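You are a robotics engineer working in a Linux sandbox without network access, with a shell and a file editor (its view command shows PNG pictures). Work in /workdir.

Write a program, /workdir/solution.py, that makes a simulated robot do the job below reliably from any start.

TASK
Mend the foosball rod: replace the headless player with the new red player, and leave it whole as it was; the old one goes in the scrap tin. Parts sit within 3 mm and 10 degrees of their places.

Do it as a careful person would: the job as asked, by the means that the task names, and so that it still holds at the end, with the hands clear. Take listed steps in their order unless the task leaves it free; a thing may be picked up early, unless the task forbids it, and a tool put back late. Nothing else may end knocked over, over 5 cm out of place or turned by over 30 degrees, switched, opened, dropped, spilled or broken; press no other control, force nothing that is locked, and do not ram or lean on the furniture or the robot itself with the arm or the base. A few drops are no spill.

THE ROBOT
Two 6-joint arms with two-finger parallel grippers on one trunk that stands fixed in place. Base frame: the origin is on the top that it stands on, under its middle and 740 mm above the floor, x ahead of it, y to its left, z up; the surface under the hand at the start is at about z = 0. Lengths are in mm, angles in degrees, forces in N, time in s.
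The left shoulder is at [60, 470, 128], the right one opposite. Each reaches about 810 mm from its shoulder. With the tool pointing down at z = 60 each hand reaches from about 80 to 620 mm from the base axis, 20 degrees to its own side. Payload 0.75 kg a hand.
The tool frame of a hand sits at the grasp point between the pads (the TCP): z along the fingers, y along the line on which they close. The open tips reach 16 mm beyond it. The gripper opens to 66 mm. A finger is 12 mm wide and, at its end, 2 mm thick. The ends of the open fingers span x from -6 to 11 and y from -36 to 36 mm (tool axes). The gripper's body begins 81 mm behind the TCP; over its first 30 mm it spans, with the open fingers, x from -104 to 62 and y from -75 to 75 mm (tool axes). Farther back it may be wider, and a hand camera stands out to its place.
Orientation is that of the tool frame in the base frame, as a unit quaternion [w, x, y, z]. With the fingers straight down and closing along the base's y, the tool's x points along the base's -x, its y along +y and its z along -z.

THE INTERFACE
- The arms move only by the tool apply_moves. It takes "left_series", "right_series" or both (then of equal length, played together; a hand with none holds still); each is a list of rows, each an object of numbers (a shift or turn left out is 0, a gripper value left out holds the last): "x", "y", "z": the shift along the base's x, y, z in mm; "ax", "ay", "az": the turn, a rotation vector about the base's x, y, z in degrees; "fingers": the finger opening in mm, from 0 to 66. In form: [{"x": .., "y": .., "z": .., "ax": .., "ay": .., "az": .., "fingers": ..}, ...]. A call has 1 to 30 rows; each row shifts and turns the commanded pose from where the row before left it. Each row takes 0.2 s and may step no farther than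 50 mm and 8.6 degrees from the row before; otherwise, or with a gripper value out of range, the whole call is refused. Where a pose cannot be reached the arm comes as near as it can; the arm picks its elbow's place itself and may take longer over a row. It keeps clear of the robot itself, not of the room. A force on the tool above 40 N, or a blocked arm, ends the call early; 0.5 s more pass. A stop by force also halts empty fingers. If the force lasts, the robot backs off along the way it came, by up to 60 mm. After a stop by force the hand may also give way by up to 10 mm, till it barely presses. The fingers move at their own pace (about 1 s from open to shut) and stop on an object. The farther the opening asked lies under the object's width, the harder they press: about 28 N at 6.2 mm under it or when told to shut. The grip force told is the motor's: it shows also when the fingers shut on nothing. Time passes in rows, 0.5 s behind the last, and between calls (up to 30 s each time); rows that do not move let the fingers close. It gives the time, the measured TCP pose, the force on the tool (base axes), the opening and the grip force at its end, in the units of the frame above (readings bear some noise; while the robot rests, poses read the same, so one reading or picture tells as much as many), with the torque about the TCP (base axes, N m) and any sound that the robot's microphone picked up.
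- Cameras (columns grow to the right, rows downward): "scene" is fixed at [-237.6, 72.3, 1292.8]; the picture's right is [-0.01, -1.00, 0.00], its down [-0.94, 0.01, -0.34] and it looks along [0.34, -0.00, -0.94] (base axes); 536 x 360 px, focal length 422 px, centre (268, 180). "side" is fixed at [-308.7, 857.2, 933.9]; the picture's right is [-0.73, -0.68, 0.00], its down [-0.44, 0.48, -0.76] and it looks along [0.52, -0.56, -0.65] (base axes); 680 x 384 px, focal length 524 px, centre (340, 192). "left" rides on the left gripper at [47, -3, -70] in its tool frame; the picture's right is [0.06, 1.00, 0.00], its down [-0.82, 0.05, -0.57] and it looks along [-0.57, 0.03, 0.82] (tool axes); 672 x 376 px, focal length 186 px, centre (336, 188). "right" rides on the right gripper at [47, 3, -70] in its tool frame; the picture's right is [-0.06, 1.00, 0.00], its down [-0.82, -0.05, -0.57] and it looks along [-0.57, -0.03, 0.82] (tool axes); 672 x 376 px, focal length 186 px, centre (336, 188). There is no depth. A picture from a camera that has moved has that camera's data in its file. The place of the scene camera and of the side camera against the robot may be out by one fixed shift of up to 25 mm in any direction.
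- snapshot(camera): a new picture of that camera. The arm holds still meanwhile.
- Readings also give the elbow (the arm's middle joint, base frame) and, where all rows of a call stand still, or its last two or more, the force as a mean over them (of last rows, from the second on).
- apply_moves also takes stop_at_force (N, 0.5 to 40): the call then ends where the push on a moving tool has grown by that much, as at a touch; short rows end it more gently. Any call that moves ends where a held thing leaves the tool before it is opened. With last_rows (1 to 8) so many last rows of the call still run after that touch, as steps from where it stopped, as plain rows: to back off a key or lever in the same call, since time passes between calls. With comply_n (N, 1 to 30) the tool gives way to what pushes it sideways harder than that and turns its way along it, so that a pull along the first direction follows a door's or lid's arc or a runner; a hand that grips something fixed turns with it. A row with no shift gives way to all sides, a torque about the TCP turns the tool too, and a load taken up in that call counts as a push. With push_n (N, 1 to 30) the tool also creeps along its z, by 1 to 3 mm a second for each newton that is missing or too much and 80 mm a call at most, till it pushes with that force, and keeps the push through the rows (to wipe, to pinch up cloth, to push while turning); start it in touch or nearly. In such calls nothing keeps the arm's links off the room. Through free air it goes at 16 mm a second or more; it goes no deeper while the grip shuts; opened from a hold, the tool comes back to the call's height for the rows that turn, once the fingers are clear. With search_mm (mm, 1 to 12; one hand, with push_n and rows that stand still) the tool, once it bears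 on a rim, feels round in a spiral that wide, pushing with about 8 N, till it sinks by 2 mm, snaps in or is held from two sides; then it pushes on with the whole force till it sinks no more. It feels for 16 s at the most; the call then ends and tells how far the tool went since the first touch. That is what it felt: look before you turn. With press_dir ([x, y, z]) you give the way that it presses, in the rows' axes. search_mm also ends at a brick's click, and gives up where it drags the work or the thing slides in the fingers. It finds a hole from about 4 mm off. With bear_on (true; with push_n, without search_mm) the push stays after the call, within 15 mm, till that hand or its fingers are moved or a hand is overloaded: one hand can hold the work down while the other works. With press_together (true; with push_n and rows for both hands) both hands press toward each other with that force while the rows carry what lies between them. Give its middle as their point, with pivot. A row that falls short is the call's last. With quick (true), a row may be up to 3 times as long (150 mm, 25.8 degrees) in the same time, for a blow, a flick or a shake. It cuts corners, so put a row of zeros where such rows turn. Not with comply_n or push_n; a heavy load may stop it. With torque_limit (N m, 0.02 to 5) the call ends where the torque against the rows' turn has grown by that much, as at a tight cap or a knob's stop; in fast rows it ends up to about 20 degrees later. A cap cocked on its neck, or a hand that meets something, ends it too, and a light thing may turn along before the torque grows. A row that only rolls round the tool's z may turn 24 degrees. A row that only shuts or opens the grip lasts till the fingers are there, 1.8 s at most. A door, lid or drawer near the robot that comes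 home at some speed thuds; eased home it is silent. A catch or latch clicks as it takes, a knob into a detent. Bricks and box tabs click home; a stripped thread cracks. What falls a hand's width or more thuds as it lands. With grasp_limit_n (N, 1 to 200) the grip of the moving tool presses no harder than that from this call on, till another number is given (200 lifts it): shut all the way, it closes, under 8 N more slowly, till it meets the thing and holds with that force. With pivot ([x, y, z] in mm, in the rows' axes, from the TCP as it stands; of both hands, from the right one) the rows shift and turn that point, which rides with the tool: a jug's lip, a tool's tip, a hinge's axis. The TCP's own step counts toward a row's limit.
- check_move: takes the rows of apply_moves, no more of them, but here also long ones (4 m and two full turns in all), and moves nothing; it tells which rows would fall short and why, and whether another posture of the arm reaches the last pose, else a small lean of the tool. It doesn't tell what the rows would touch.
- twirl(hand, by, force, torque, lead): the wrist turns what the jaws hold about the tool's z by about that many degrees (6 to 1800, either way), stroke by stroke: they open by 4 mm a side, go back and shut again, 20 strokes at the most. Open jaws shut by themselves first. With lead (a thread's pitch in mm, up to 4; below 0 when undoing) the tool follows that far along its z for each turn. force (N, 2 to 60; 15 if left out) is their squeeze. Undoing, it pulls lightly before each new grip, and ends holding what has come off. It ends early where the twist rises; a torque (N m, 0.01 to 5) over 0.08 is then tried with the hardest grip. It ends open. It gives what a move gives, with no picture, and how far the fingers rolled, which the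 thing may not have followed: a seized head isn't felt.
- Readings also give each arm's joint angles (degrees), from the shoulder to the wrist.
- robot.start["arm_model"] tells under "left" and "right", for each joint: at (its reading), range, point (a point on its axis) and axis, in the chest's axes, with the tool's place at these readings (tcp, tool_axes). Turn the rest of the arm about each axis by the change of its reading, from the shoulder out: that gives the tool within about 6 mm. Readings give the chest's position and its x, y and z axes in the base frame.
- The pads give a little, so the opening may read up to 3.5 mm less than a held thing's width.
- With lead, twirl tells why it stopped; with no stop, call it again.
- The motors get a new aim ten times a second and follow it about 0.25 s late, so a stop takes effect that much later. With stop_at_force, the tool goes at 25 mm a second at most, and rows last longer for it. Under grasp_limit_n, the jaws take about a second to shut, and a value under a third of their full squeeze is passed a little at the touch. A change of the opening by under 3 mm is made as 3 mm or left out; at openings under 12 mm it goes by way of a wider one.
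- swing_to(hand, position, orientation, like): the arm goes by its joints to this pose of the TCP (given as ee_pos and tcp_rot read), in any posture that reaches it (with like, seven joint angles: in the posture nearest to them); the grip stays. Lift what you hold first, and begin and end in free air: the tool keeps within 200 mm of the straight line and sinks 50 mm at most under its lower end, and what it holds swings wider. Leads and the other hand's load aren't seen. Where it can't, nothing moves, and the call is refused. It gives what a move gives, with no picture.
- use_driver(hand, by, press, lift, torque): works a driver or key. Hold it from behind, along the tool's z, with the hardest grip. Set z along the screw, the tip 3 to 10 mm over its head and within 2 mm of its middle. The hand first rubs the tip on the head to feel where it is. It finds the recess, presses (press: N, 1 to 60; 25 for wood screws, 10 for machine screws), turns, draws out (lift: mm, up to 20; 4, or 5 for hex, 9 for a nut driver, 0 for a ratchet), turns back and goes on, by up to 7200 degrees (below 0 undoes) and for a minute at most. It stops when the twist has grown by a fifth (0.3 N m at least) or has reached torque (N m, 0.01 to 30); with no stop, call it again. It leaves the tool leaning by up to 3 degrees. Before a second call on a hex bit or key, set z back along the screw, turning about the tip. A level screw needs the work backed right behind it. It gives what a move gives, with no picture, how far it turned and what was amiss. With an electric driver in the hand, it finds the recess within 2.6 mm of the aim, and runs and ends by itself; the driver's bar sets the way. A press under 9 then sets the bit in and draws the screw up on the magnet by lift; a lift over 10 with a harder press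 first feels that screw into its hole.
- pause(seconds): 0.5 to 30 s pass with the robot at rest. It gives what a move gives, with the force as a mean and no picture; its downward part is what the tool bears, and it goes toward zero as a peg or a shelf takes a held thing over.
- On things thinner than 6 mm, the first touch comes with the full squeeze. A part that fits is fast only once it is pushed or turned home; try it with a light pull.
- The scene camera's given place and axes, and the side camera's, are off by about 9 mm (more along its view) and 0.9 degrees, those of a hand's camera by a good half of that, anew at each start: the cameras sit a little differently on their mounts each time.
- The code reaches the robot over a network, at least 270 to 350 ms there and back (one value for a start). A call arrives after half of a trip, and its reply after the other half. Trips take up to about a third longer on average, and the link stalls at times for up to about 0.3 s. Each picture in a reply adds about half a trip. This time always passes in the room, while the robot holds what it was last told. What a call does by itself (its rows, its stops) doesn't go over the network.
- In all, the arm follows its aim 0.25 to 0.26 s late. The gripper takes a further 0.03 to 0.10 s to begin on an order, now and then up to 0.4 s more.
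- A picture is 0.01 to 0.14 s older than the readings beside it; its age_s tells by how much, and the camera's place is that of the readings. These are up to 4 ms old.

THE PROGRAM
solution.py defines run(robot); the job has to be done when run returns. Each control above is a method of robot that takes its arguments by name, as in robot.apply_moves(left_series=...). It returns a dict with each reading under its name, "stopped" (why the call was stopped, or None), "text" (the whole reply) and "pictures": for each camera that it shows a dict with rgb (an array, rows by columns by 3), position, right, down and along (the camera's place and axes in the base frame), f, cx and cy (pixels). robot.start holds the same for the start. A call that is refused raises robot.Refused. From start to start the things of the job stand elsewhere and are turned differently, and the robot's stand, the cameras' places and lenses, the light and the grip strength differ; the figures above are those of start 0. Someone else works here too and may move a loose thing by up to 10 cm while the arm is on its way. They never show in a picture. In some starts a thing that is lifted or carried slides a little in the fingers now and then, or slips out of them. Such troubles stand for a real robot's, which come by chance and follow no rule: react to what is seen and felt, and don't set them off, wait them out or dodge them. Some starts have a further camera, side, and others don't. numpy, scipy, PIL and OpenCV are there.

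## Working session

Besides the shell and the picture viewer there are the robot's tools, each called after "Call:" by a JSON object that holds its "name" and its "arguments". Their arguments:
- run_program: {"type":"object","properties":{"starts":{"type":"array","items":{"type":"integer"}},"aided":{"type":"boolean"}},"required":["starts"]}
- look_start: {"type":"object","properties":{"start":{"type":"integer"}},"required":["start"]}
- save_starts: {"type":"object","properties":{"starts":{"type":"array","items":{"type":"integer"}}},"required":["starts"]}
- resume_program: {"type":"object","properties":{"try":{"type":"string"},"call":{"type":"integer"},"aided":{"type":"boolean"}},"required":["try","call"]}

Start 0 reads:
time_s: 0.0
left_ee_pos: [300.4, 469.8, 326.2]
left_tcp_rot: [-0.003, 0.0, 1.0, 0.001]
left_wrist_force: [-1.3, -0.2, -0.9]
left_wrist_torque: [-0.02, 0.05, 0.02]
left_finger_gap: 65.9
left_finger_force: 0.1
left_joint angles: [0.1, -19.3, 0.0, 90.8, -0.1, 108.9, 0.1]
left_elbow: [17.1, 469.8, 430.9]
right_ee_pos: [300.6, -470.1, 326.2]
right_tcp_rot: [-0.003, 0.002, 1.0, -0.001]
right_wrist_force: [-1.1, -0.6, 1.0]
right_wrist_torque: [0.0, 0.0, -0.03]
right_finger_gap: 65.9
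right_finger_force: 0.0
right_joint angles: [0.1, -19.2, 0.0, 90.7, -0.1, 108.9, 0.2]
right_elbow: [18.0, -470.1, 431.0]
chest position: [0.1, -0.0, 128.0]
chest axes: [[1.0, 0.0, 0.0], [0.0, 1.0, 0.0], [0.0, 0.0, 1.0]]
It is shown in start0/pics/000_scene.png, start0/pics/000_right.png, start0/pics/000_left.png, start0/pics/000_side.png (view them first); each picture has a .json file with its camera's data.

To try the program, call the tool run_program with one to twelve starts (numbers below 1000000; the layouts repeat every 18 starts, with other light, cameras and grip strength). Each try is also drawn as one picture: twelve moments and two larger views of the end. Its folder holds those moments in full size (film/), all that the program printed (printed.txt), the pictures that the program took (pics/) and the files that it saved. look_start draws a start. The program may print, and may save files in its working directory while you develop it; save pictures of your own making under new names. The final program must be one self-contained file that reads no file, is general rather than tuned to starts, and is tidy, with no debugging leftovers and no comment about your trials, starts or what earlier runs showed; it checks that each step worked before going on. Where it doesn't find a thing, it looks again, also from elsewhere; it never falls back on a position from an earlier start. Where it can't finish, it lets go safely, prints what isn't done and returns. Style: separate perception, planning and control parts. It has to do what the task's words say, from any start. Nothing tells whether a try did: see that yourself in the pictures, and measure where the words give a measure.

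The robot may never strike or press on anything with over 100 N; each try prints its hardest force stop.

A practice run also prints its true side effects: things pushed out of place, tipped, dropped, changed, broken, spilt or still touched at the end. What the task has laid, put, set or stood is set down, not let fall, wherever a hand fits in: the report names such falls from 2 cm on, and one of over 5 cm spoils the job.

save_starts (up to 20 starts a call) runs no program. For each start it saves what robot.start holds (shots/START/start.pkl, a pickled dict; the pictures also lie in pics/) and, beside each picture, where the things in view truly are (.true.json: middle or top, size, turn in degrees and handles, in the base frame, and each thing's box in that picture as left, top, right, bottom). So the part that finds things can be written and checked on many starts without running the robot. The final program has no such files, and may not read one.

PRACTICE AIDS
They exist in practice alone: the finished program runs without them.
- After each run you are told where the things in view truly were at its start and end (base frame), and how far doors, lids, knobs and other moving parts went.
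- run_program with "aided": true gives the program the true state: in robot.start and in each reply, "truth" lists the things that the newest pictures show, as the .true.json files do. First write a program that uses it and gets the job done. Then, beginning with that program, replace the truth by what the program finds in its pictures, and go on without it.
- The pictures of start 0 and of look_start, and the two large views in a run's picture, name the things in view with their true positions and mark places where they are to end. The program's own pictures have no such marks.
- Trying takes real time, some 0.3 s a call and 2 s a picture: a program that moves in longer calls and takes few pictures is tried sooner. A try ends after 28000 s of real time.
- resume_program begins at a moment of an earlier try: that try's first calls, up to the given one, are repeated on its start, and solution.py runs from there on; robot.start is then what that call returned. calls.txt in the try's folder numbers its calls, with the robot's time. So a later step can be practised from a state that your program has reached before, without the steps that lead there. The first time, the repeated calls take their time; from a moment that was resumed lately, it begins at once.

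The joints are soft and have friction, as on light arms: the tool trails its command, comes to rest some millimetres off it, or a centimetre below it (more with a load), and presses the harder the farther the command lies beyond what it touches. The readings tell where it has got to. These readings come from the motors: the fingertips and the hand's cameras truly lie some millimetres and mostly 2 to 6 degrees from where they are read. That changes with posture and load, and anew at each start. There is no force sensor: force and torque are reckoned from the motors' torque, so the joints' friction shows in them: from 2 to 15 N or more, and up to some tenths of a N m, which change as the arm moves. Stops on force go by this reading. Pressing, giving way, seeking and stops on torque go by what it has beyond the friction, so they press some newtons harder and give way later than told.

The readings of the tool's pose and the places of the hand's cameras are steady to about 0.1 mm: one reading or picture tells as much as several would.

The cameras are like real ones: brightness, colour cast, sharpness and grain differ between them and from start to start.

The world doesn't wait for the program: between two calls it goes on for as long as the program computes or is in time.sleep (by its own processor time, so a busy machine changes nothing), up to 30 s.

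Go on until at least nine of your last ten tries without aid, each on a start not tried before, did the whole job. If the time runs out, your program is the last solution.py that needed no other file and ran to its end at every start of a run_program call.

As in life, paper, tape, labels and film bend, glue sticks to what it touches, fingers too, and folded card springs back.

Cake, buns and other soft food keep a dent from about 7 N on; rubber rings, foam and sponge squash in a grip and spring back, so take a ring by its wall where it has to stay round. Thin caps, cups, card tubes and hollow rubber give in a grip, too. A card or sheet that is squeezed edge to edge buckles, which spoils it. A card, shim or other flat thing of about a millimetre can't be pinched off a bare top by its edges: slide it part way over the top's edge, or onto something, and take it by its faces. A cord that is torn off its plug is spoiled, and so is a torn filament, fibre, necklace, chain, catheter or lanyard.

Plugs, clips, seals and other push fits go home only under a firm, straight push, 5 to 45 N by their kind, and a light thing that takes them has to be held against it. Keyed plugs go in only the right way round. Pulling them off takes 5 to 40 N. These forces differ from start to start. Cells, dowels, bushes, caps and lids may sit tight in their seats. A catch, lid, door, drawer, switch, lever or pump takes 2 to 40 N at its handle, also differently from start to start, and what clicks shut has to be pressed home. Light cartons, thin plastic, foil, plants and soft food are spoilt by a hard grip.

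```bash
cd /workdir; ls -laR . | head -50; cat start0/pics/*.json; nproc; free -g; python3 -V
```

```text
.:
total 16
drwxr-xr-x  4 agent agent 4096 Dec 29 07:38 .
drwxr-xr-x 22 root  root  4096 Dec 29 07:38 ..
drwxr-xr-x  2 agent agent 4096 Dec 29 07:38 pics
drwxr-xr-x  3 agent agent 4096 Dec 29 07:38 start0

./pics:
total 8
drwxr-xr-x 2 agent agent 4096 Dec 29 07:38 .
drwxr-xr-x 4 agent agent 4096 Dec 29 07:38 ..

./start0:
total 12
drwxr-xr-x 3 agent agent 4096 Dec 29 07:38 .
drwxr-xr-x 4 agent agent 4096 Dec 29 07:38 ..
drwxr-xr-x 2 agent agent 4096 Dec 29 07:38 pics

./start0/pics:
total 1288
drwxr-xr-x 2 agent agent   4096 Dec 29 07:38 .
drwxr-xr-x 3 agent agent   4096 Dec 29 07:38 ..
-rw-r--r-- 1 agent agent    194 Jan  1  1970 000_left.json
-rw-r--r-- 1 agent agent 265070 Jan  1  1970 000_left.png
-rw-r--r-- 1 agent agent    196 Jan  1  1970 000_right.json
-rw-r--r-- 1 agent agent 331272 Jan  1  1970 000_right.png
-rw-r--r-- 1 agent agent    191 Jan  1  1970 000_scene.json
-rw-r--r-- 1 agent agent 287626 Jan  1  1970 000_scene.png
-rw-r--r-- 1 agent agent    197 Jan  1  1970 000_side.json
-rw-r--r-- 1 agent agent 404645 Jan  1  1970 000_side.png
{"position": [253.8, 466.7, 396.0], "right": [-0.0607, 0.9982, 0.0019], "down": [0.8197, 0.0488, 0.5708], "along": [0.5697, 0.0363, -0.8211], "f": 186.1, "cx": 336.0, "cy": 188.0, "age_s": 0.02}{"position": [253.8, -467.7, 396.8], "right": [0.0626, 0.998, -0.002], "down": [0.8203, -0.0504, 0.5697], "along": [0.5684, -0.0373, -0.8219], "f": 186.1, "cx": 336.0, "cy": 188.0, "age_s": 0.044}{"position": [-237.6, 72.3, 1292.8], "right": [-0.0088, -1.0, 0.0], "down": [-0.941, 0.0083, -0.3383], "along": [0.3383, -0.003, -0.941], "f": 422.1, "cx": 268.0, "cy": 180.0, "age_s": 0.063}{"position": [-308.7, 857.2, 933.9], "right": [-0.7326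, -0.6806, 0.0], "down": [-0.4414, 0.4751, -0.7612], "along": [0.5181, -0.5577, -0.6485], "f": 523.9, "cx": 340.0, "cy": 192.0, "age_s": 0.124}2
               total        used        free      shared  buff/cache   available
Mem:               3           0           3           0           0           3
Swap:              0           0           0
Python 3.13.15
```

View /workdir/start0/pics/000_scene.png

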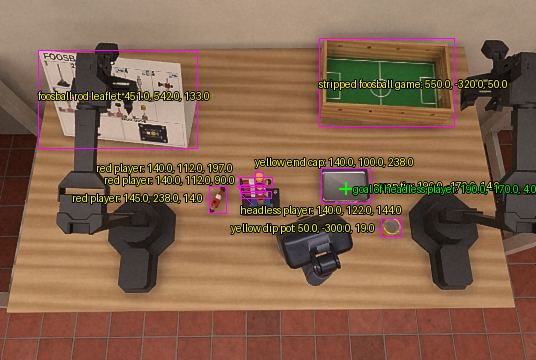

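View /workdir/start0/pics/000_side.png

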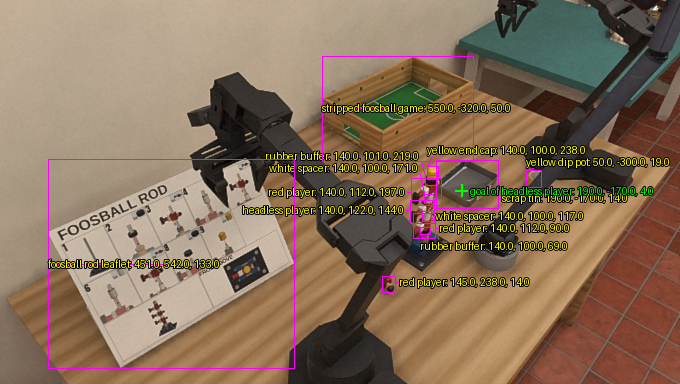

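View /workdir/start0/pics/000_left.png

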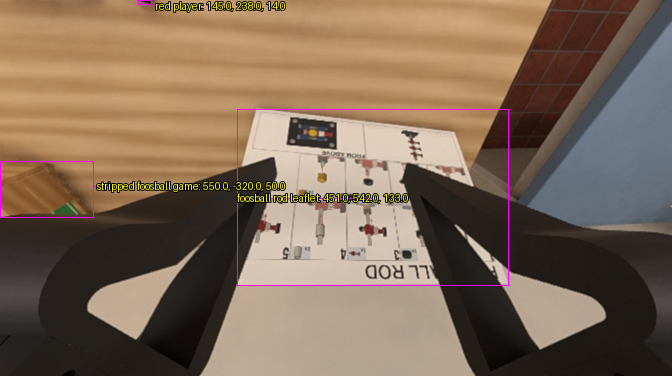

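View /workdir/start0/pics/000_right.png

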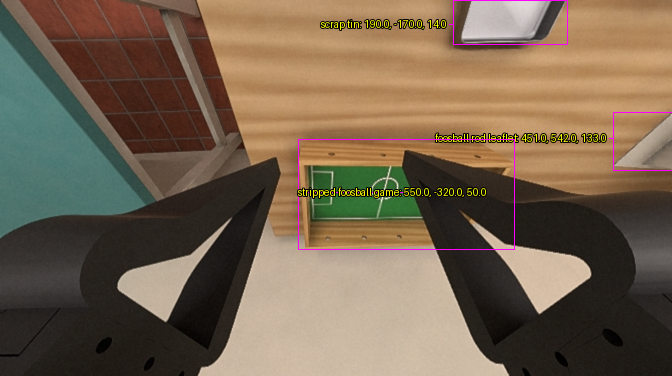

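Call:
{"name": "save_starts", "arguments": {"starts": [0,1,2,3,4,5,6,7,8,9,10,11,12,13,14,15,16,17]}}

```text
shots/0: start.pkl, pics/000_scene.true.json, pics/000_right.true.json, pics/000_left.true.json, pics/000_side.true.json
shots/1: start.pkl, pics/000_scene.true.json, pics/000_right.true.json, pics/000_left.true.json, pics/000_side.true.json
shots/2: start.pkl, pics/000_scene.true.json, pics/000_right.true.json, pics/000_left.true.json, pics/000_side.true.json
shots/3: start.pkl, pics/000_scene.true.json, pics/000_right.true.json, pics/000_left.true.json, pics/000_side.true.json
shots/4: start.pkl, pics/000_scene.true.json, pics/000_right.true.json, pics/000_left.true.json, pics/000_side.true.json
shots/5: start.pkl, pics/000_scene.true.json, pics/000_right.true.json, pics/000_left.true.json, pics/000_side.true.json
shots/6: start.pkl, pics/000_scene.true.json, pics/000_right.true.json, pics/000_left.true.json, pics/000_side.true.json
shots/7: start.pkl, pics/000_scene.true.json, pics/000_right.true.json, pics/000_left.true.json, pics/000_side.true.json
shots/8: start.pkl, pics/000_scene.true.json, pics/000_right.true.json, pics/000_left.true.json, pics/000_side.true.json
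shots/9: start.pkl, pics/000_scene.true.json, pics/000_right.true.json, pics/000_left.true.json, pics/000_side.true.json
shots/10: start.pkl, pics/000_scene.true.json, pics/000_right.true.json, pics/000_left.true.json, pics/000_side.true.json
shots/11: start.pkl, pics/000_scene.true.json, pics/000_right.true.json, pics/000_left.true.json, pics/000_side.true.json
shots/12: start.pkl, pics/000_scene.true.json, pics/000_right.true.json, pics/000_left.true.json, pics/000_side.true.json
shots/13: start.pkl, pics/000_scene.true.json, pics/000_right.true.json, pics/000_left.true.json, pics/000_side.true.json
shots/14: start.pkl, pics/000_scene.true.json, pics/000_right.true.json, pics/000_left.true.json, pics/000_side.true.json
shots/15: start.pkl, pics/000_scene.true.json, pics/000_right.true.json, pics/000_left.true.json, pics/000_side.true.json
shots/16: start.pkl, pics/000_scene.true.json, pics/000_right.true.json, pics/000_left.true.json, pics/000_side.true.json
shots/17: start.pkl, pics/000_scene.true.json, pics/000_right.true.json, pics/000_left.true.json, pics/000_side.true.json
```

```bash
cd /workdir; ls shots/0 shots/0/pics; for f in shots/0/pics/*.true.json; do echo $f; cat $f; echo; done; python3 -c "
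import pickle
d=pickle.load(open('shots/0/start.pkl','rb'))
for k,v in d.items():
    if k=='pictures':
        for c,p in v.items(): print(c,{a:(b.shape if a=='rgb' else b) for a,b in p.items()})
    else: print(k,repr(v))
"
```

```text
shots/0:
pics
start.pkl

shots/0/pics:
000_left.json
000_left.png
000_left.true.json
000_right.json
000_right.png
000_right.true.json
000_scene.json
000_scene.png
000_scene.true.json
000_side.json
000_side.png
000_side.true.json
shots/0/pics/000_left.true.json
{"time_s": 0.0, "things": [{"name": "rubber buffer", "centre": [140.0, 100.0, 69.0], "size": [25.0, 25.0, 14.0], "yaw": -90.0, "tilt": 0, "foot_top_z": [62.0, 76.0]}, {"name": "red player", "centre": [140.0, 112.0, 90.0], "size": [90.0, 19.0, 28.0], "yaw": -90.0, "tilt": 0, "foot_top_z": [76.0, 104.0]}, {"name": "white spacer", "centre": [140.0, 100.0, 117.0], "size": [18.0, 18.0, 26.0], "yaw": -90.0, "tilt": 0, "foot_top_z": [104.0, 130.0]}, {"name": "red player", "centre": [145.0, 238.0, 14.0], "size": [90.0, 19.0, 28.0], "yaw": 155.0, "tilt": 0, "foot_top_z": [0.0, 28.0], "box": [138, 0, 151, 4]}, {"name": "white spacer", "centre": [140.0, 100.0, 171.0], "size": [18.0, 18.0, 26.0], "yaw": -90.0, "tilt": 1, "foot_top_z": [158.0, 184.0]}, {"name": "red player", "centre": [140.0, 112.0, 197.0], "size": [90.0, 19.0, 28.0], "yaw": -90.0, "tilt": 1, "foot_top_z": [183.0, 212.0]}, {"name": "rubber buffer", "centre": [140.0, 101.0, 219.0], "size": [25.0, 25.0, 14.0], "yaw": -90.0, "tilt": 1, "foot_top_z": [211.0, 226.0]}, {"name": "yellow end cap", "centre": [140.0, 100.0, 238.0], "size": [21.0, 21.0, 22.0], "yaw": -90.0, "tilt": 0, "foot_top_z": [227.0, 249.0]}, {"name": "headless player", "centre": [140.0, 122.0, 144.0], "size": [71.0, 19.0, 28.0], "yaw": -90.0, "tilt": 0, "foot_top_z":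 [129.0, 158.0]}, {"name": "foot scrap", "top": [190.0, -170.0, 4.0], "size": [144.0, 104.0], "yaw": -90.0}, {"name": "foosball rod leaflet", "centre": [451.0, 542.0, 133.0], "size": [420.0, 193.0, 265.0], "yaw": -97.0, "tilt": 0, "foot_top_z": [0.0, 265.0], "box": [237, 109, 508, 285]}, {"name": "stripped foosball game", "centre": [550.0, -320.0, 50.0], "size": [420.0, 260.0, 100.0], "yaw": -94.0, "tilt": 0, "foot_top_z": [0.0, 100.0], "box": [0, 161, 93, 217]}, {"name": "yellow dip pot", "centre": [50.0, -300.0, 19.0], "size": [52.0, 51.0, 38.0], "yaw": -83.0, "tilt": 0, "foot_top_z": [0.0, 38.0]}, {"name": "scrap tin", "centre": [190.0, -170.0, 14.0], "size": [150.0, 110.0, 28.0], "yaw": -90.0, "tilt": 0, "foot_top_z": [0.0, 28.0]}]}
shots/0/pics/000_right.true.json
{"time_s": 0.0, "things": [{"name": "rubber buffer", "centre": [140.0, 100.0, 69.0], "size": [25.0, 25.0, 14.0], "yaw": -90.0, "tilt": 0, "foot_top_z": [62.0, 76.0]}, {"name": "red player", "centre": [140.0, 112.0, 90.0], "size": [90.0, 19.0, 28.0], "yaw": -90.0, "tilt": 0, "foot_top_z": [76.0, 104.0]}, {"name": "white spacer", "centre": [140.0, 100.0, 117.0], "size": [18.0, 18.0, 26.0], "yaw": -90.0, "tilt": 0, "foot_top_z": [104.0, 130.0]}, {"name": "red player", "centre": [145.0, 238.0, 14.0], "size": [90.0, 19.0, 28.0], "yaw": 155.0, "tilt": 0, "foot_top_z": [0.0, 28.0]}, {"name": "white spacer", "centre": [140.0, 100.0, 171.0], "size": [18.0, 18.0, 26.0], "yaw": -90.0, "tilt": 1, "foot_top_z": [158.0, 184.0]}, {"name": "red player", "centre": [140.0, 112.0, 197.0], "size": [90.0, 19.0, 28.0], "yaw": -90.0, "tilt": 1, "foot_top_z": [183.0, 212.0]}, {"name": "rubber buffer", "centre": [140.0, 101.0, 219.0], "size": [25.0, 25.0, 14.0], "yaw": -90.0, "tilt": 1, "foot_top_z": [211.0, 226.0]}, {"name": "yellow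 end cap", "centre": [140.0, 100.0, 238.0], "size": [21.0, 21.0, 22.0], "yaw": -90.0, "tilt": 0, "foot_top_z": [227.0, 249.0]}, {"name": "headless player", "centre": [140.0, 122.0, 144.0], "size": [71.0, 19.0, 28.0], "yaw": -90.0, "tilt": 0, "foot_top_z": [129.0, 158.0]}, {"name": "foot scrap", "top": [190.0, -170.0, 4.0], "size": [144.0, 104.0], "yaw": -90.0}, {"name": "foosball rod leaflet", "centre": [451.0, 542.0, 133.0], "size": [420.0, 193.0, 265.0], "yaw": -97.0, "tilt": 0, "foot_top_z": [0.0, 265.0], "box": [613, 112, 672, 170]}, {"name": "stripped foosball game", "centre": [550.0, -320.0, 50.0], "size": [420.0, 260.0, 100.0], "yaw": -94.0, "tilt": 0, "foot_top_z": [0.0, 100.0], "box": [298, 139, 514, 249]}, {"name": "yellow dip pot", "centre": [50.0, -300.0, 19.0], "size": [52.0, 51.0, 38.0], "yaw": -83.0, "tilt": 0, "foot_top_z": [0.0, 38.0]}, {"name": "scrap tin", "centre": [190.0, -170.0, 14.0], "size": [150.0, 110.0, 28.0], "yaw": -90.0, "tilt": 0, "foot_top_z": [0.0, 28.0], "box": [453, 0, 567, 44]}]}
shots/0/pics/000_scene.true.json
{"time_s": 0.0, "things": [{"name": "rubber buffer", "centre": [140.0, 100.0, 69.0], "size": [25.0, 25.0, 14.0], "yaw": -90.0, "tilt": 0, "foot_top_z": [62.0, 76.0]}, {"name": "red player", "centre": [140.0, 112.0, 90.0], "size": [90.0, 19.0, 28.0], "yaw": -90.0, "tilt": 0, "foot_top_z": [76.0, 104.0], "box": [241, 191, 271, 198]}, {"name": "white spacer", "centre": [140.0, 100.0, 117.0], "size": [18.0, 18.0, 26.0], "yaw": -90.0, "tilt": 0, "foot_top_z": [104.0, 130.0]}, {"name": "red player", "centre": [145.0, 238.0, 14.0], "size": [90.0, 19.0, 28.0], "yaw": 155.0, "tilt": 0, "foot_top_z": [0.0, 28.0], "box": [209, 186, 226, 213]}, {"name": "white spacer", "centre": [140.0, 100.0, 171.0], "size": [18.0, 18.0, 26.0], "yaw": -90.0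, "tilt": 1, "foot_top_z": [158.0, 184.0]}, {"name": "red player", "centre": [140.0, 112.0, 197.0], "size": [90.0, 19.0, 28.0], "yaw": -90.0, "tilt": 1, "foot_top_z": [183.0, 212.0], "box": [239, 177, 272, 187]}, {"name": "rubber buffer", "centre": [140.0, 101.0, 219.0], "size": [25.0, 25.0, 14.0], "yaw": -90.0, "tilt": 1, "foot_top_z": [211.0, 226.0]}, {"name": "yellow end cap", "centre": [140.0, 100.0, 238.0], "size": [21.0, 21.0, 22.0], "yaw": -90.0, "tilt": 0, "foot_top_z": [227.0, 249.0], "box": [255, 172, 263, 182]}, {"name": "headless player", "centre": [140.0, 122.0, 144.0], "size": [71.0, 19.0, 28.0], "yaw": -90.0, "tilt": 0, "foot_top_z": [129.0, 158.0], "box": [240, 185, 265, 193]}, {"name": "foot scrap", "top": [190.0, -170.0, 4.0], "size": [144.0, 104.0], "yaw": -90.0}, {"name": "foosball rod leaflet", "centre": [451.0, 542.0, 133.0], "size": [420.0, 193.0, 265.0], "yaw": -97.0, "tilt": 0, "foot_top_z": [0.0, 265.0], "box": [38, 50, 197, 148]}, {"name": "stripped foosball game", "centre": [550.0, -320.0, 50.0], "size": [420.0, 260.0, 100.0], "yaw": -94.0, "tilt": 0, "foot_top_z": [0.0, 100.0], "box": [319, 38, 454, 126]}, {"name": "yellow dip pot", "centre": [50.0, -300.0, 19.0], "size": [52.0, 51.0, 38.0], "yaw": -83.0, "tilt": 0, "foot_top_z": [0.0, 38.0], "box": [381, 218, 401, 236]}, {"name": "scrap tin", "centre": [190.0, -170.0, 14.0], "size": [150.0, 110.0, 28.0], "yaw": -90.0, "tilt": 0, "foot_top_z": [0.0, 28.0], "box": [321, 168, 370, 203]}]}
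shots/0/pics/000_side.true.json
{"time_s": 0.0, "things": [{"name": "rubber buffer", "centre": [140.0, 100.0, 69.0], "size": [25.0, 25.0, 14.0], "yaw": -90.0, "tilt": 0, "foot_top_z": [62.0, 76.0], "box": [420, 227, 430, 234]}, {"name": "red player", "centre": [140.0, 112.0, 90.0], "size": [90.0, 19.0, 28.0], "yaw": -90.0, "tilt": 0, "foot_top_z": [76.0, 104.0], "box": [413, 213, 435, 238]}, {"name": "white spacer", "centre": [140.0, 100.0, 117.0], "size": [18.0, 18.0, 26.0], "yaw": -90.0, "tilt": 0, "foot_top_z": [104.0, 130.0], "box": [422, 211, 431, 221]}, {"name": "red player", "centre": [145.0, 238.0, 14.0], "size": [90.0, 19.0, 28.0], "yaw": 155.0, "tilt": 0, "foot_top_z": [0.0, 28.0], "box": [382, 276, 395, 292]}, {"name": "white spacer", "centre": [140.0, 100.0, 171.0], "size": [18.0, 18.0, 26.0], "yaw": -90.0, "tilt": 1, "foot_top_z": [158.0, 184.0], "box": [424, 194, 433, 203]}, {"name": "red player", "centre": [140.0, 112.0, 197.0], "size": [90.0, 19.0, 28.0], "yaw": -90.0, "tilt": 1, "foot_top_z": [183.0, 212.0], "box": [411, 178, 441, 205]}, {"name": "rubber buffer", "centre": [140.0, 101.0, 219.0], "size": [25.0, 25.0, 14.0], "yaw": -90.0, "tilt": 1, "foot_top_z": [211.0, 226.0], "box": [425, 175, 437, 185]}, {"name": "yellow end cap", "centre": [140.0, 100.0, 238.0], "size": [21.0, 21.0, 22.0], "yaw": -90.0, "tilt": 0, "foot_top_z": [227.0, 249.0], "box": [427, 166, 438, 179]}, {"name": "headless player", "centre": [140.0, 122.0, 144.0], "size": [71.0, 19.0, 28.0], "yaw": -90.0, "tilt": 0, "foot_top_z": [129.0, 158.0], "box": [410, 200, 434, 223]}, {"name": "foot scrap", "top": [190.0, -170.0, 4.0], "size": [144.0, 104.0], "yaw": -90.0}, {"name": "foosball rod leaflet", "centre": [451.0, 542.0, 133.0], "size": [420.0, 193.0, 265.0], "yaw": -97.0, "tilt": 0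, "foot_top_z": [0.0, 265.0], "box": [48, 159, 294, 368]}, {"name": "stripped foosball game", "centre": [550.0, -320.0, 50.0], "size": [420.0, 260.0, 100.0], "yaw": -94.0, "tilt": 0, "foot_top_z": [0.0, 100.0], "box": [322, 56, 473, 161]}, {"name": "yellow dip pot", "centre": [50.0, -300.0, 19.0], "size": [52.0, 51.0, 38.0], "yaw": -83.0, "tilt": 0, "foot_top_z": [0.0, 38.0], "box": [526, 170, 541, 187]}, {"name": "scrap tin", "centre": [190.0, -170.0, 14.0], "size": [150.0, 110.0, 28.0], "yaw": -90.0, "tilt": 0, "foot_top_z": [0.0, 28.0], "box": [436, 160, 498, 208]}]}
stopped None
text 'time_s: 0.0\nleft_ee_pos: [300.4, 469.8, 326.2]\nleft_tcp_rot: [-0.003, 0.0, 1.0, 0.001]\nleft_wrist_force: [-1.3, -0.2, -0.9]\nleft_wrist_torque: [-0.02, 0.05, 0.02]\nleft_finger_gap: 65.9\nleft_finger_force: 0.1\nleft_joint angles: [0.1, -19.3, 0.0, 90.8, -0.1, 108.9, 0.1]\nleft_elbow: [17.1, 469.8, 430.9]\nright_ee_pos: [300.6, -470.1, 326.2]\nright_tcp_rot: [-0.003, 0.002, 1.0, -0.001]\nright_wrist_force: [-1.1, -0.6, 1.0]\nright_wrist_torque: [0.0, 0.0, -0.03]\nright_finger_gap: 65.9\nright_finger_force: 0.0\nright_joint angles: [0.1, -19.2, 0.0, 90.7, -0.1, 108.9, 0.2]\nright_elbow: [18.0, -470.1, 431.0]\nchest position: [0.1, -0.0, 128.0]\nchest axes: [[1.0, 0.0, 0.0], [0.0, 1.0, 0.0], [0.0, 0.0, 1.0]]'
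time_s 0.0
left_ee_pos [300.4, 469.8, 326.2]
left_tcp_rot [-0.003, 0.0, 1.0, 0.001]
left_wrist_force [-1.3, -0.2, -0.9]
left_wrist_torque [-0.02, 0.05, 0.02]
left_finger_gap 65.9
left_finger_force 0.1
left_joint angles [0.1, -19.3, 0.0, 90.8, -0.1, 108.9, 0.1]
left_elbow [17.1, 469.8, 430.9]
right_ee_pos [300.6, -470.1, 326.2]
right_tcp_rot [-0.003, 0.002, 1.0, -0.001]
right_wrist_force [-1.1, -0.6, 1.0]
right_wrist_torque [0.0, 0.0, -0.03]
right_finger_gap 65.9
right_finger_force 0.0
right_joint angles [0.1, -19.2, 0.0, 90.7, -0.1, 108.9, 0.2]
right_elbow [18.0, -470.1, 431.0]
chest position [0.1, -0.0, 128.0]
chest axes [[1.0, 0.0, 0.0], [0.0, 1.0, 0.0], [0.0, 0.0, 1.0]]
scene {'position': array([-237.6,   72.3, 1292.8]), 'right': array([-0.0088, -1.    ,  0.    ]), 'down': array([-0.941 ,  0.0083, -0.3383]), 'along': array([ 0.3383, -0.003 , -0.941 ]), 'f': 422.1, 'cx': 268.0, 'cy': 180.0, 'age_s': 0.063, 'rgb': (360, 536, 3)}
right {'position': array([ 253.8, -467.7,  396.8]), 'right': array([ 0.0626,  0.998 , -0.002 ]), 'down': array([ 0.8203, -0.0504,  0.5697]), 'along': array([ 0.5684, -0.0373, -0.8219]), 'f': 186.1, 'cx': 336.0, 'cy': 188.0, 'age_s': 0.044, 'rgb': (376, 672, 3)}
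left {'position': array([253.8, 466.7, 396. ]), 'right': array([-0.0607,  0.9982,  0.0019]), 'down': array([0.8197, 0.0488, 0.5708]), 'along': array([ 0.5697,  0.0363, -0.8211]), 'f': 186.1, 'cx': 336.0, 'cy': 188.0, 'age_s': 0.02, 'rgb': (376, 672, 3)}
side {'position': array([-308.7,  857.2,  933.9]), 'right': array([-0.7326, -0.6806,  0.    ]), 'down': array([-0.4414,  0.4751, -0.7612]), 'along': array([ 0.5181, -0.5577, -0.6485]), 'f': 523.9, 'cx': 340.0, 'cy': 192.0, 'age_s': 0.124, 'rgb': (384, 680, 3)}
arm_model {'left': {'at': [0.14, -19.28, 0.0, 90.81, -0.1, 108.86, 0.1], 'range': [[-175.0, 175.0], [-104.0, 70.0], [0.0, 0.0], [2.0, 178.0], [-175.0, 175.0], [-105.0, 126.0], [-175.0, 175.0]], 'point': [[60.0, 470.0, -48.0], [60.0, 470.0, 0.0], [60.0, 470.0, 0.0], [17.2, 470.1, 302.9], [206.9, 469.6, 366.2], [301.7, 469.4, 397.9], [301.0, 469.6, 293.2]], 'axis': [[0.0, 0.0, -1.0], [0.0025, 1.0, 0.0], [0.0, 0.0, 0.0], [0.0025, 1.0, 0.0], [-0.9485, 0.0024, -0.3169], [0.002, 1.0, 0.0017], [0.0067, -0.0017, 1.0]], 'slides': [False, False, False, False, False, False, False], 'tcp': [300.4, 469.7, 198.2], 'tool_axes': [[-1.0, -0.0005, 0.0059], [-0.0005, 1.0, 0.0017], [-0.0059, 0.0017, -1.0]]}, 'right': {'at': [0.07, -19.2, 0.0, 90.75, -0.1, 108.92, 0.19], 'range': [[-175.0, 175.0], [-104.0, 70.0], [0.0, 0.0], [2.0, 178.0], [-175.0, 175.0], [-105.0, 126.0], [-175.0, 175.0]], 'point': [[60.0, -470.0, -48.0], [60.0, -470.0, 0.0], [60.0, -470.0, 0.0], [17.6, -470.1, 302.9], [207.3, -469.8, 366.2], [302.2, -469.7, 397.9], [301.3, -469.9, 293.1]], 'axis': [[0.0, 0.0, 1.0], [-0.0013, 1.0, 0.0], [0.0, 0.0, 0.0], [-0.0013, 1.0, 0.0], [0.9486, 0.0012, 0.3165], [-0.0007, 1.0, -0.0017], [-0.0081, -0.0017, -1.0]], 'slides': [False, False, False, False, False, False, False], 'tcp': [300.6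, -470.0, 198.1], 'tool_axes': [[-1.0, 0.0035, 0.0073], [0.0035, 1.0, -0.0018], [-0.0073, -0.0017, -1.0]]}}
```

```bash
cd /workdir; cat > show_truth.py <<'E'
import json,sys,pickle
for s in sys.argv[1:]:
    t=json.load(open(f'shots/{s}/pics/000_scene.true.json'))['things']
    d=pickle.load(open(f'shots/{s}/start.pkl','rb'))
    print('--',s,list(d['pictures']), d['left_ee_pos'], d['chest position'], d['pictures']['scene']['position'],d['pictures']['scene']['f'], d['pictures']['scene']['rgb'].shape)
    t.sort(key=lambda x:(x.get('centre') or x.get('top'))[2])
    for x in t:
        print('   ',x['name'],x.get('centre') or x.get('top'),x['size'],x['yaw'],x.get('tilt'))
E
python3 show_truth.py 1 2 3 4 5 6
```

```text
-- 1 ['scene', 'right', 'left', 'side'] [278.1, 404.4, 401.5] [-0.1, 0.2, 128.0] [ -83.8 -604.  1005.4] 445.9 (360, 536, 3)
    foot scrap [290.0, -70.0, 4.0] [144.0, 104.0] -90.0 None
    red player [340.0, 225.0, 14.0] [90.0, 19.0, 28.0] 74.0 0
    yellow dip pot [150.0, -200.0, 19.0] [52.0, 51.0, 38.0] -83.0 0
    red player [240.0, 212.0, 90.0] [90.0, 19.0, 28.0] -90.0 0
    white spacer [240.0, 200.0, 117.0] [18.0, 18.0, 26.0] -90.0 0
    headless player [240.0, 222.0, 144.0] [71.0, 19.0, 28.0] -90.0 0
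    white spacer [240.0, 200.0, 171.0] [18.0, 18.0, 26.0] -90.0 1
    red player [240.0, 212.0, 197.0] [90.0, 19.0, 28.0] -90.0 1
    rubber buffer [240.0, 201.0, 219.0] [25.0, 25.0, 14.0] -90.0 1
    yellow end cap [240.0, 200.0, 238.0] [21.0, 21.0, 22.0] -90.0 0
-- 2 ['scene', 'right', 'left', 'side'] [300.3, 470.3, 326.4] [0.0, -0.1, 128.0] [-123.2   -4.3 1254.1] 475.6 (360, 536, 3)
    foot scrap [290.0, -170.0, 4.0] [144.0, 104.0] -90.0 None
    red player [190.0, -19.0, 14.0] [90.0, 19.0, 28.0] 160.0 0
    scrap tin [290.0, -170.0, 14.0] [150.0, 110.0, 28.0] -90.0 0
    yellow dip pot [150.0, -300.0, 19.0] [52.0, 51.0, 38.0] -83.0 0
    rubber buffer [240.0, 100.0, 69.0] [25.0, 25.0, 14.0] -90.0 0
    red player [240.0, 112.0, 90.0] [90.0, 19.0, 28.0] -90.0 0
    white spacer [240.0, 100.0, 117.0] [18.0, 18.0, 26.0] -90.0 0
    foosball rod leaflet [626.0, 439.0, 133.0] [420.0, 193.0, 265.0] -97.0 0
    headless player [240.0, 122.0, 144.0] [71.0, 19.0, 28.0] -90.0 0
    white spacer [240.0, 100.0, 171.0] [18.0, 18.0, 26.0] -90.0 1
    red player [240.0, 112.0, 197.0] [90.0, 19.0, 28.0] -90.0 1
    rubber buffer [240.0, 101.0, 219.0] [25.0, 25.0, 14.0] -90.0 1
    yellow end cap [240.0, 100.0, 238.0] [21.0, 21.0, 22.0] -90.0 0
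-- 3 ['scene', 'right', 'left', 'side'] [262.0, 238.2, 399.9] [-0.0, 0.0, 128.0] [ 571.8  266.  1293.9] 415.0 (360, 536, 3)
    foot scrap [190.0, -170.0, 4.0] [144.0, 104.0] -90.0 None
    red player [260.0, 76.0, 14.0] [90.0, 19.0, 28.0] -51.0 0
    yellow dip pot [50.0, -300.0, 19.0] [52.0, 51.0, 38.0] -83.0 0
    stripped foosball game [550.0, -320.0, 50.0] [420.0, 260.0, 100.0] -94.0 0
    rubber buffer [140.0, 100.0, 69.0] [25.0, 25.0, 14.0] -90.0 0
    red player [140.0, 112.0, 90.0] [90.0, 19.0, 28.0] -90.0 0
    white spacer [140.0, 100.0, 117.0] [18.0, 18.0, 26.0] -90.0 0
    headless player [140.0, 122.0, 144.0] [71.0, 19.0, 28.0] -90.0 0
    white spacer [140.0, 100.0, 171.0] [18.0, 18.0, 26.0] -90.0 1
    red player [140.0, 112.0, 197.0] [90.0, 19.0, 28.0] -90.0 1
    rubber buffer [140.0, 101.0, 219.0] [25.0, 25.0, 14.0] -90.0 1
    yellow end cap [140.0, 100.0, 238.0] [21.0, 21.0, 22.0] -90.0 0
-- 4 ['scene', 'right', 'left', 'side'] [290.7, 301.5, 401.5] [0.0, 0.1, 128.0] [ -89.1 -649.1  979.9] 458.6 (360, 536, 3)
    foot scrap [290.0, -120.0, 4.0] [144.0, 104.0] -90.0 None
    red player [96.0, 177.0, 14.0] [90.0, 19.0, 28.0] -19.0 0
    yellow dip pot [150.0, -250.0, 19.0] [52.0, 51.0, 38.0] -83.0 0
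    red player [240.0, 162.0, 90.0] [90.0, 19.0, 28.0] -90.0 0
    white spacer [240.0, 150.0, 117.0] [18.0, 18.0, 26.0] -90.0 0
    headless player [240.0, 172.0, 144.0] [71.0, 19.0, 28.0] -90.0 0
    white spacer [240.0, 150.0, 171.0] [18.0, 18.0, 26.0] -90.0 1
    red player [240.0, 162.0, 197.0] [90.0, 19.0, 28.0] -90.0 1
    rubber buffer [240.0, 151.0, 219.0] [25.0, 25.0, 14.0] -90.0 1
    yellow end cap [240.0, 150.0, 238.0] [21.0, 21.0, 22.0] -90.0 0
-- 5 ['scene', 'right', 'left', 'side'] [300.0, 470.6, 326.1] [-0.0, 0.2, 128.0] [-159.8  105.2 1278.8] 423.7 (360, 536, 3)
    foot scrap [290.0, -170.0, 4.0] [144.0, 104.0] -90.0 None
    red player [276.0, 203.0, 14.0] [90.0, 19.0, 28.0] 30.0 0
    scrap tin [290.0, -170.0, 14.0] [150.0, 110.0, 28.0] -90.0 0
    yellow dip pot [150.0, -300.0, 19.0] [52.0, 51.0, 38.0] -83.0 0
    rubber buffer [240.0, 100.0, 69.0] [25.0, 25.0, 14.0] -90.0 0
    red player [240.0, 112.0, 90.0] [90.0, 19.0, 28.0] -90.0 0
    white spacer [240.0, 100.0, 117.0] [18.0, 18.0, 26.0] -90.0 0
    foosball rod leaflet [589.0, 520.0, 133.0] [420.0, 193.0, 265.0] -110.0 0
    headless player [240.0, 122.0, 144.0] [71.0, 19.0, 28.0] -90.0 0
    red player [240.0, 112.0, 197.0] [90.0, 19.0, 28.0] -90.0 1
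    rubber buffer [240.0, 101.0, 219.0] [25.0, 25.0, 14.0] -90.0 1
    yellow end cap [240.0, 100.0, 238.0] [21.0, 21.0, 22.0] -90.0 0
-- 6 ['scene', 'right', 'left', 'side'] [287.5, 359.6, 401.5] [-0.1, 0.0, 128.0] [-299.4  703.7 1030. ] 446.9 (360, 536, 3)
    foot scrap [290.0, -70.0, 4.0] [144.0, 104.0] -90.0 None
    red player [222.0, 316.0, 14.0] [90.0, 19.0, 28.0] 38.0 0
    yellow dip pot [150.0, -200.0, 19.0] [52.0, 51.0, 38.0] -83.0 0
    red player [240.0, 212.0, 90.0] [90.0, 19.0, 28.0] -90.0 0
    white spacer [240.0, 200.0, 117.0] [18.0, 18.0, 26.0] -90.0 0
    headless player [240.0, 222.0, 144.0] [71.0, 19.0, 28.0] -90.0 0
    white spacer [240.0, 200.0, 171.0] [18.0, 18.0, 26.0] -90.0 1
    red player [240.0, 212.0, 197.0] [90.0, 19.0, 28.0] -90.0 1
    rubber buffer [240.0, 201.0, 219.0] [25.0, 25.0, 14.0] -90.0 1
    yellow end cap [240.0, 200.0, 238.0] [21.0, 21.0, 22.0] -90.0 0
```

```bash
cd /workdir; python3 -c "
import pickle,cv2,numpy as np
ims=[]
for s in range(18):
    d=pickle.load(open(f'shots/{s}/start.pkl','rb'))
    ims.append(cv2.resize(d['pictures']['scene']['rgb'],(536,360)))
for k in range(2):
    a=ims[k*9:k*9+9]
    cv2.imwrite(f'pics/scenes{k}.png',np.vstack([np.hstack(a[i*3:i*3+3]) for i in range(3)])[:,:,::-1])
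"
```

```text
(no output)
```

View /workdir/pics/scenes0.png

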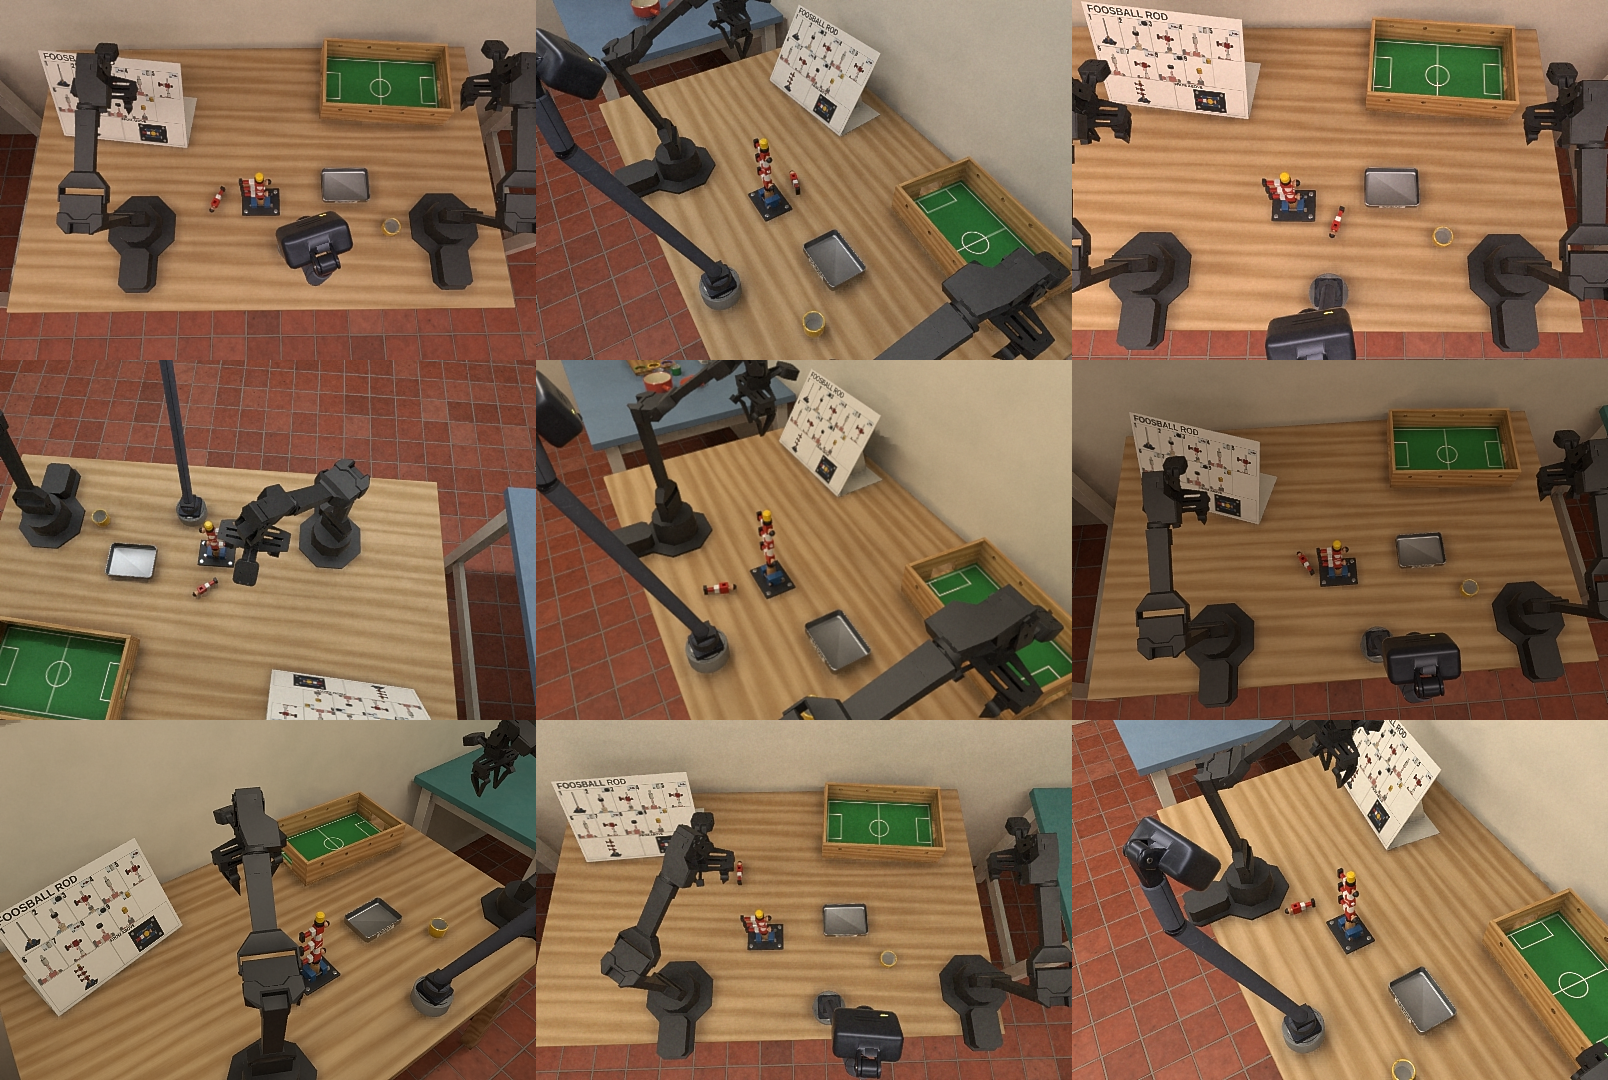

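View /workdir/pics/scenes1.png

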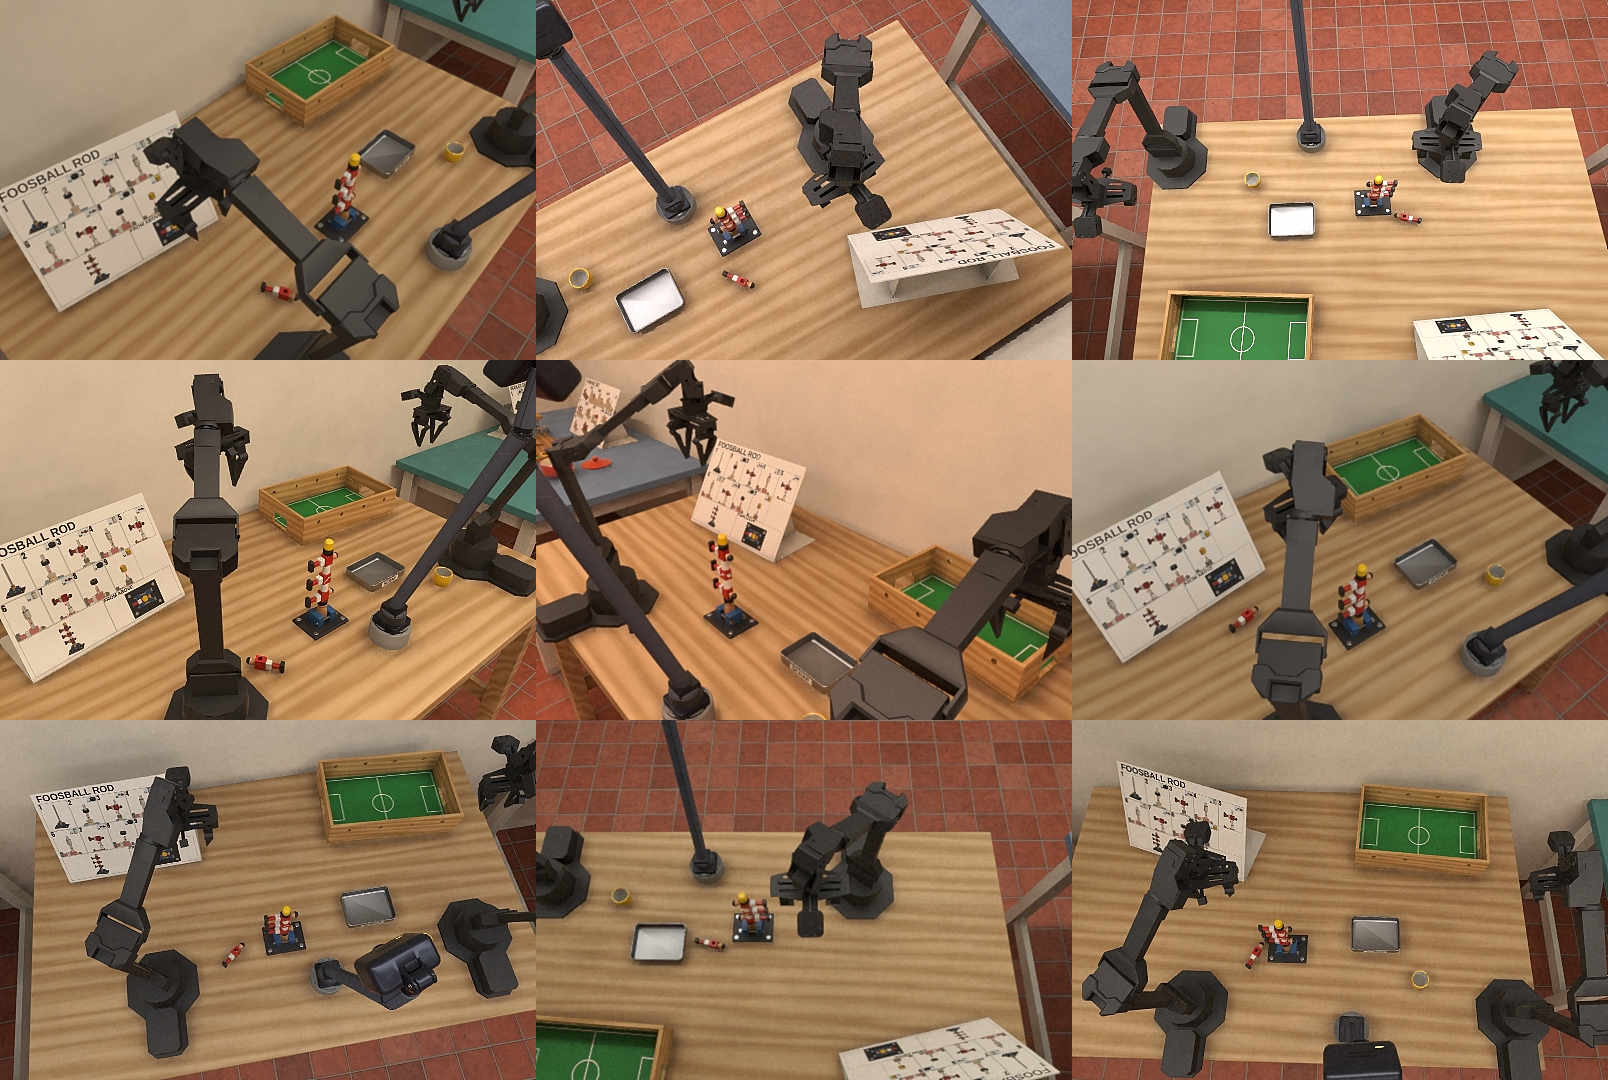

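```bash
cd /workdir; python3 - <<'E'
import json,pickle,glob
for s in range(18):
    T={}
    for f in glob.glob(f'shots/{s}/pics/*.true.json'):
        for x in json.load(open(f))['things']:
            T[(x['name'],tuple(x.get('centre') or x.get('top')))]=x
    d=pickle.load(open(f'shots/{s}/start.pkl','rb'))
    out=[]
    for (n,c),x in sorted(T.items()):
        if n in('white spacer','rubber buffer','yellow end cap','foot scrap'): continue
        if n=='red player' and c[2]>50: continue
        out.append(f"{n.split()[0] if n!='stripped foosball game' else 'game'} {[int(v) for v in c]} {int(x['yaw'])}")
    print(s,len(d['pictures']),[int(v) for v in d['left_ee_pos']],[int(v) for v in d['right_ee_pos']],'|'.join(out))
E
```

```text
0 4 [300, 469, 326] [300, -470, 326] foosball [451, 542, 133] -97|headless [140, 122, 144] -90|red [145, 238, 14] 155|scrap [190, -170, 14] -90|game [550, -320, 50] -94|yellow [50, -300, 19] -83
1 4 [278, 404, 401] [300, -469, 326] headless [240, 222, 144] -90|red [340, 225, 14] 74|yellow [150, -200, 19] -83
2 4 [300, 470, 326] [300, -470, 326] foosball [626, 439, 133] -97|headless [240, 122, 144] -90|red [190, -19, 14] 160|scrap [290, -170, 14] -90|yellow [150, -300, 19] -83
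3 4 [262, 238, 399] [300, -470, 326] headless [140, 122, 144] -90|red [260, 76, 14] -51|game [550, -320, 50] -94|yellow [50, -300, 19] -83
4 4 [290, 301, 401] [300, -469, 326] headless [240, 172, 144] -90|red [96, 177, 14] -19|yellow [150, -250, 19] -83
5 4 [300, 470, 326] [300, -469, 326] foosball [589, 520, 133] -110|headless [240, 122, 144] -90|red [276, 203, 14] 30|scrap [290, -170, 14] -90|yellow [150, -300, 19] -83
6 4 [287, 359, 401] [300, -469, 326] headless [240, 222, 144] -90|red [222, 316, 14] 38|yellow [150, -200, 19] -83
7 4 [279, 311, 401] [300, -470, 326] headless [240, 222, 144] -90|red [477, 293, 14] 1|yellow [150, -200, 19] -83
8 4 [290, 370, 401] [300, -469, 326] headless [240, 222, 144] -90|red [153, 335, 14] 173|yellow [150, -200, 19] -83
9 4 [300, 470, 326] [300, -470, 326] foosball [607, 497, 133] -100|headless [240, 122, 144] -90|red [221, 358, 14] -156|scrap [290, -170, 14] -90|yellow [150, -300, 19] -83
10 4 [263, 325, 402] [300, -470, 326] foosball [468, 518, 133] -110|headless [140, 122, 144] -90|red [260, 50, 14] 36|game [550, -320, 50] -94|yellow [50, -300, 19] -83
11 4 [247, 337, 401] [300, -470, 326] headless [240, 222, 144] -90|red [301, 310, 14] -106|yellow [150, -200, 19] -83
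12 4 [269, 320, 401] [300, -470, 326] headless [140, 122, 144] -90|red [103, 311, 14] 38|game [550, -320, 50] -94|yellow [50, -300, 19] -83
13 4 [264, 324, 401] [300, -469, 326] headless [240, 222, 144] -90|red [50, 291, 14] -69|yellow [150, -200, 19] -83
14 4 [264, 324, 401] [300, -469, 325] headless [240, 222, 144] -90|red [411, 429, 14] -76|yellow [150, -200, 19] -83
15 4 [286, 306, 401] [300, -469, 326] headless [140, 122, 144] -90|red [114, 255, 14] -50|game [550, -320, 50] -94
16 4 [269, 321, 401] [300, -470, 326] headless [190, 172, 144] -90|red [243, 29, 14] 78|yellow [100, -250, 19] -83
17 4 [256, 331, 402] [300, -470, 325] headless [240, 222, 144] -90|red [215, 297, 14] -25|yellow [150, -200, 19] -83
```

```bash
cd /workdir; python3 - <<'E'
import pickle,cv2,numpy as np,json
def proj(p,X):
    d=np.array(X)-p['position']
    z=d@p['along']
    return p['cx']+p['f']*(d@p['right'])/z,p['cy']+p['f']*(d@p['down'])/z
ims=[]
for s,c in [(12,'scene'),(13,'scene'),(14,'scene'),(2,'side'),(3,'side'),(5,'side'),(7,'side'),(10,'side'),(11,'side'),(16,'side')]:
    d=pickle.load(open(f'shots/{s}/start.pkl','rb'))
    T=json.load(open(f'shots/{s}/pics/000_scene.true.json'))['things']
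    h=[x for x in T if x['name']=='yellow end cap'][0]['centre']
    p=d['pictures'][c]
    u,v=proj(p,[h[0],h[1],120])
    im=cv2.getRectSubPix(p['rgb'],(80,130),(u,v))
    ims.append(cv2.resize(im,None,fx=4,fy=4,interpolation=cv2.INTER_CUBIC))
cv2.imwrite('pics/rods.png',np.vstack([np.hstack(ims[:5]),np.hstack(ims[5:])])[:,:,::-1])
E
```

```text
(no output)
```

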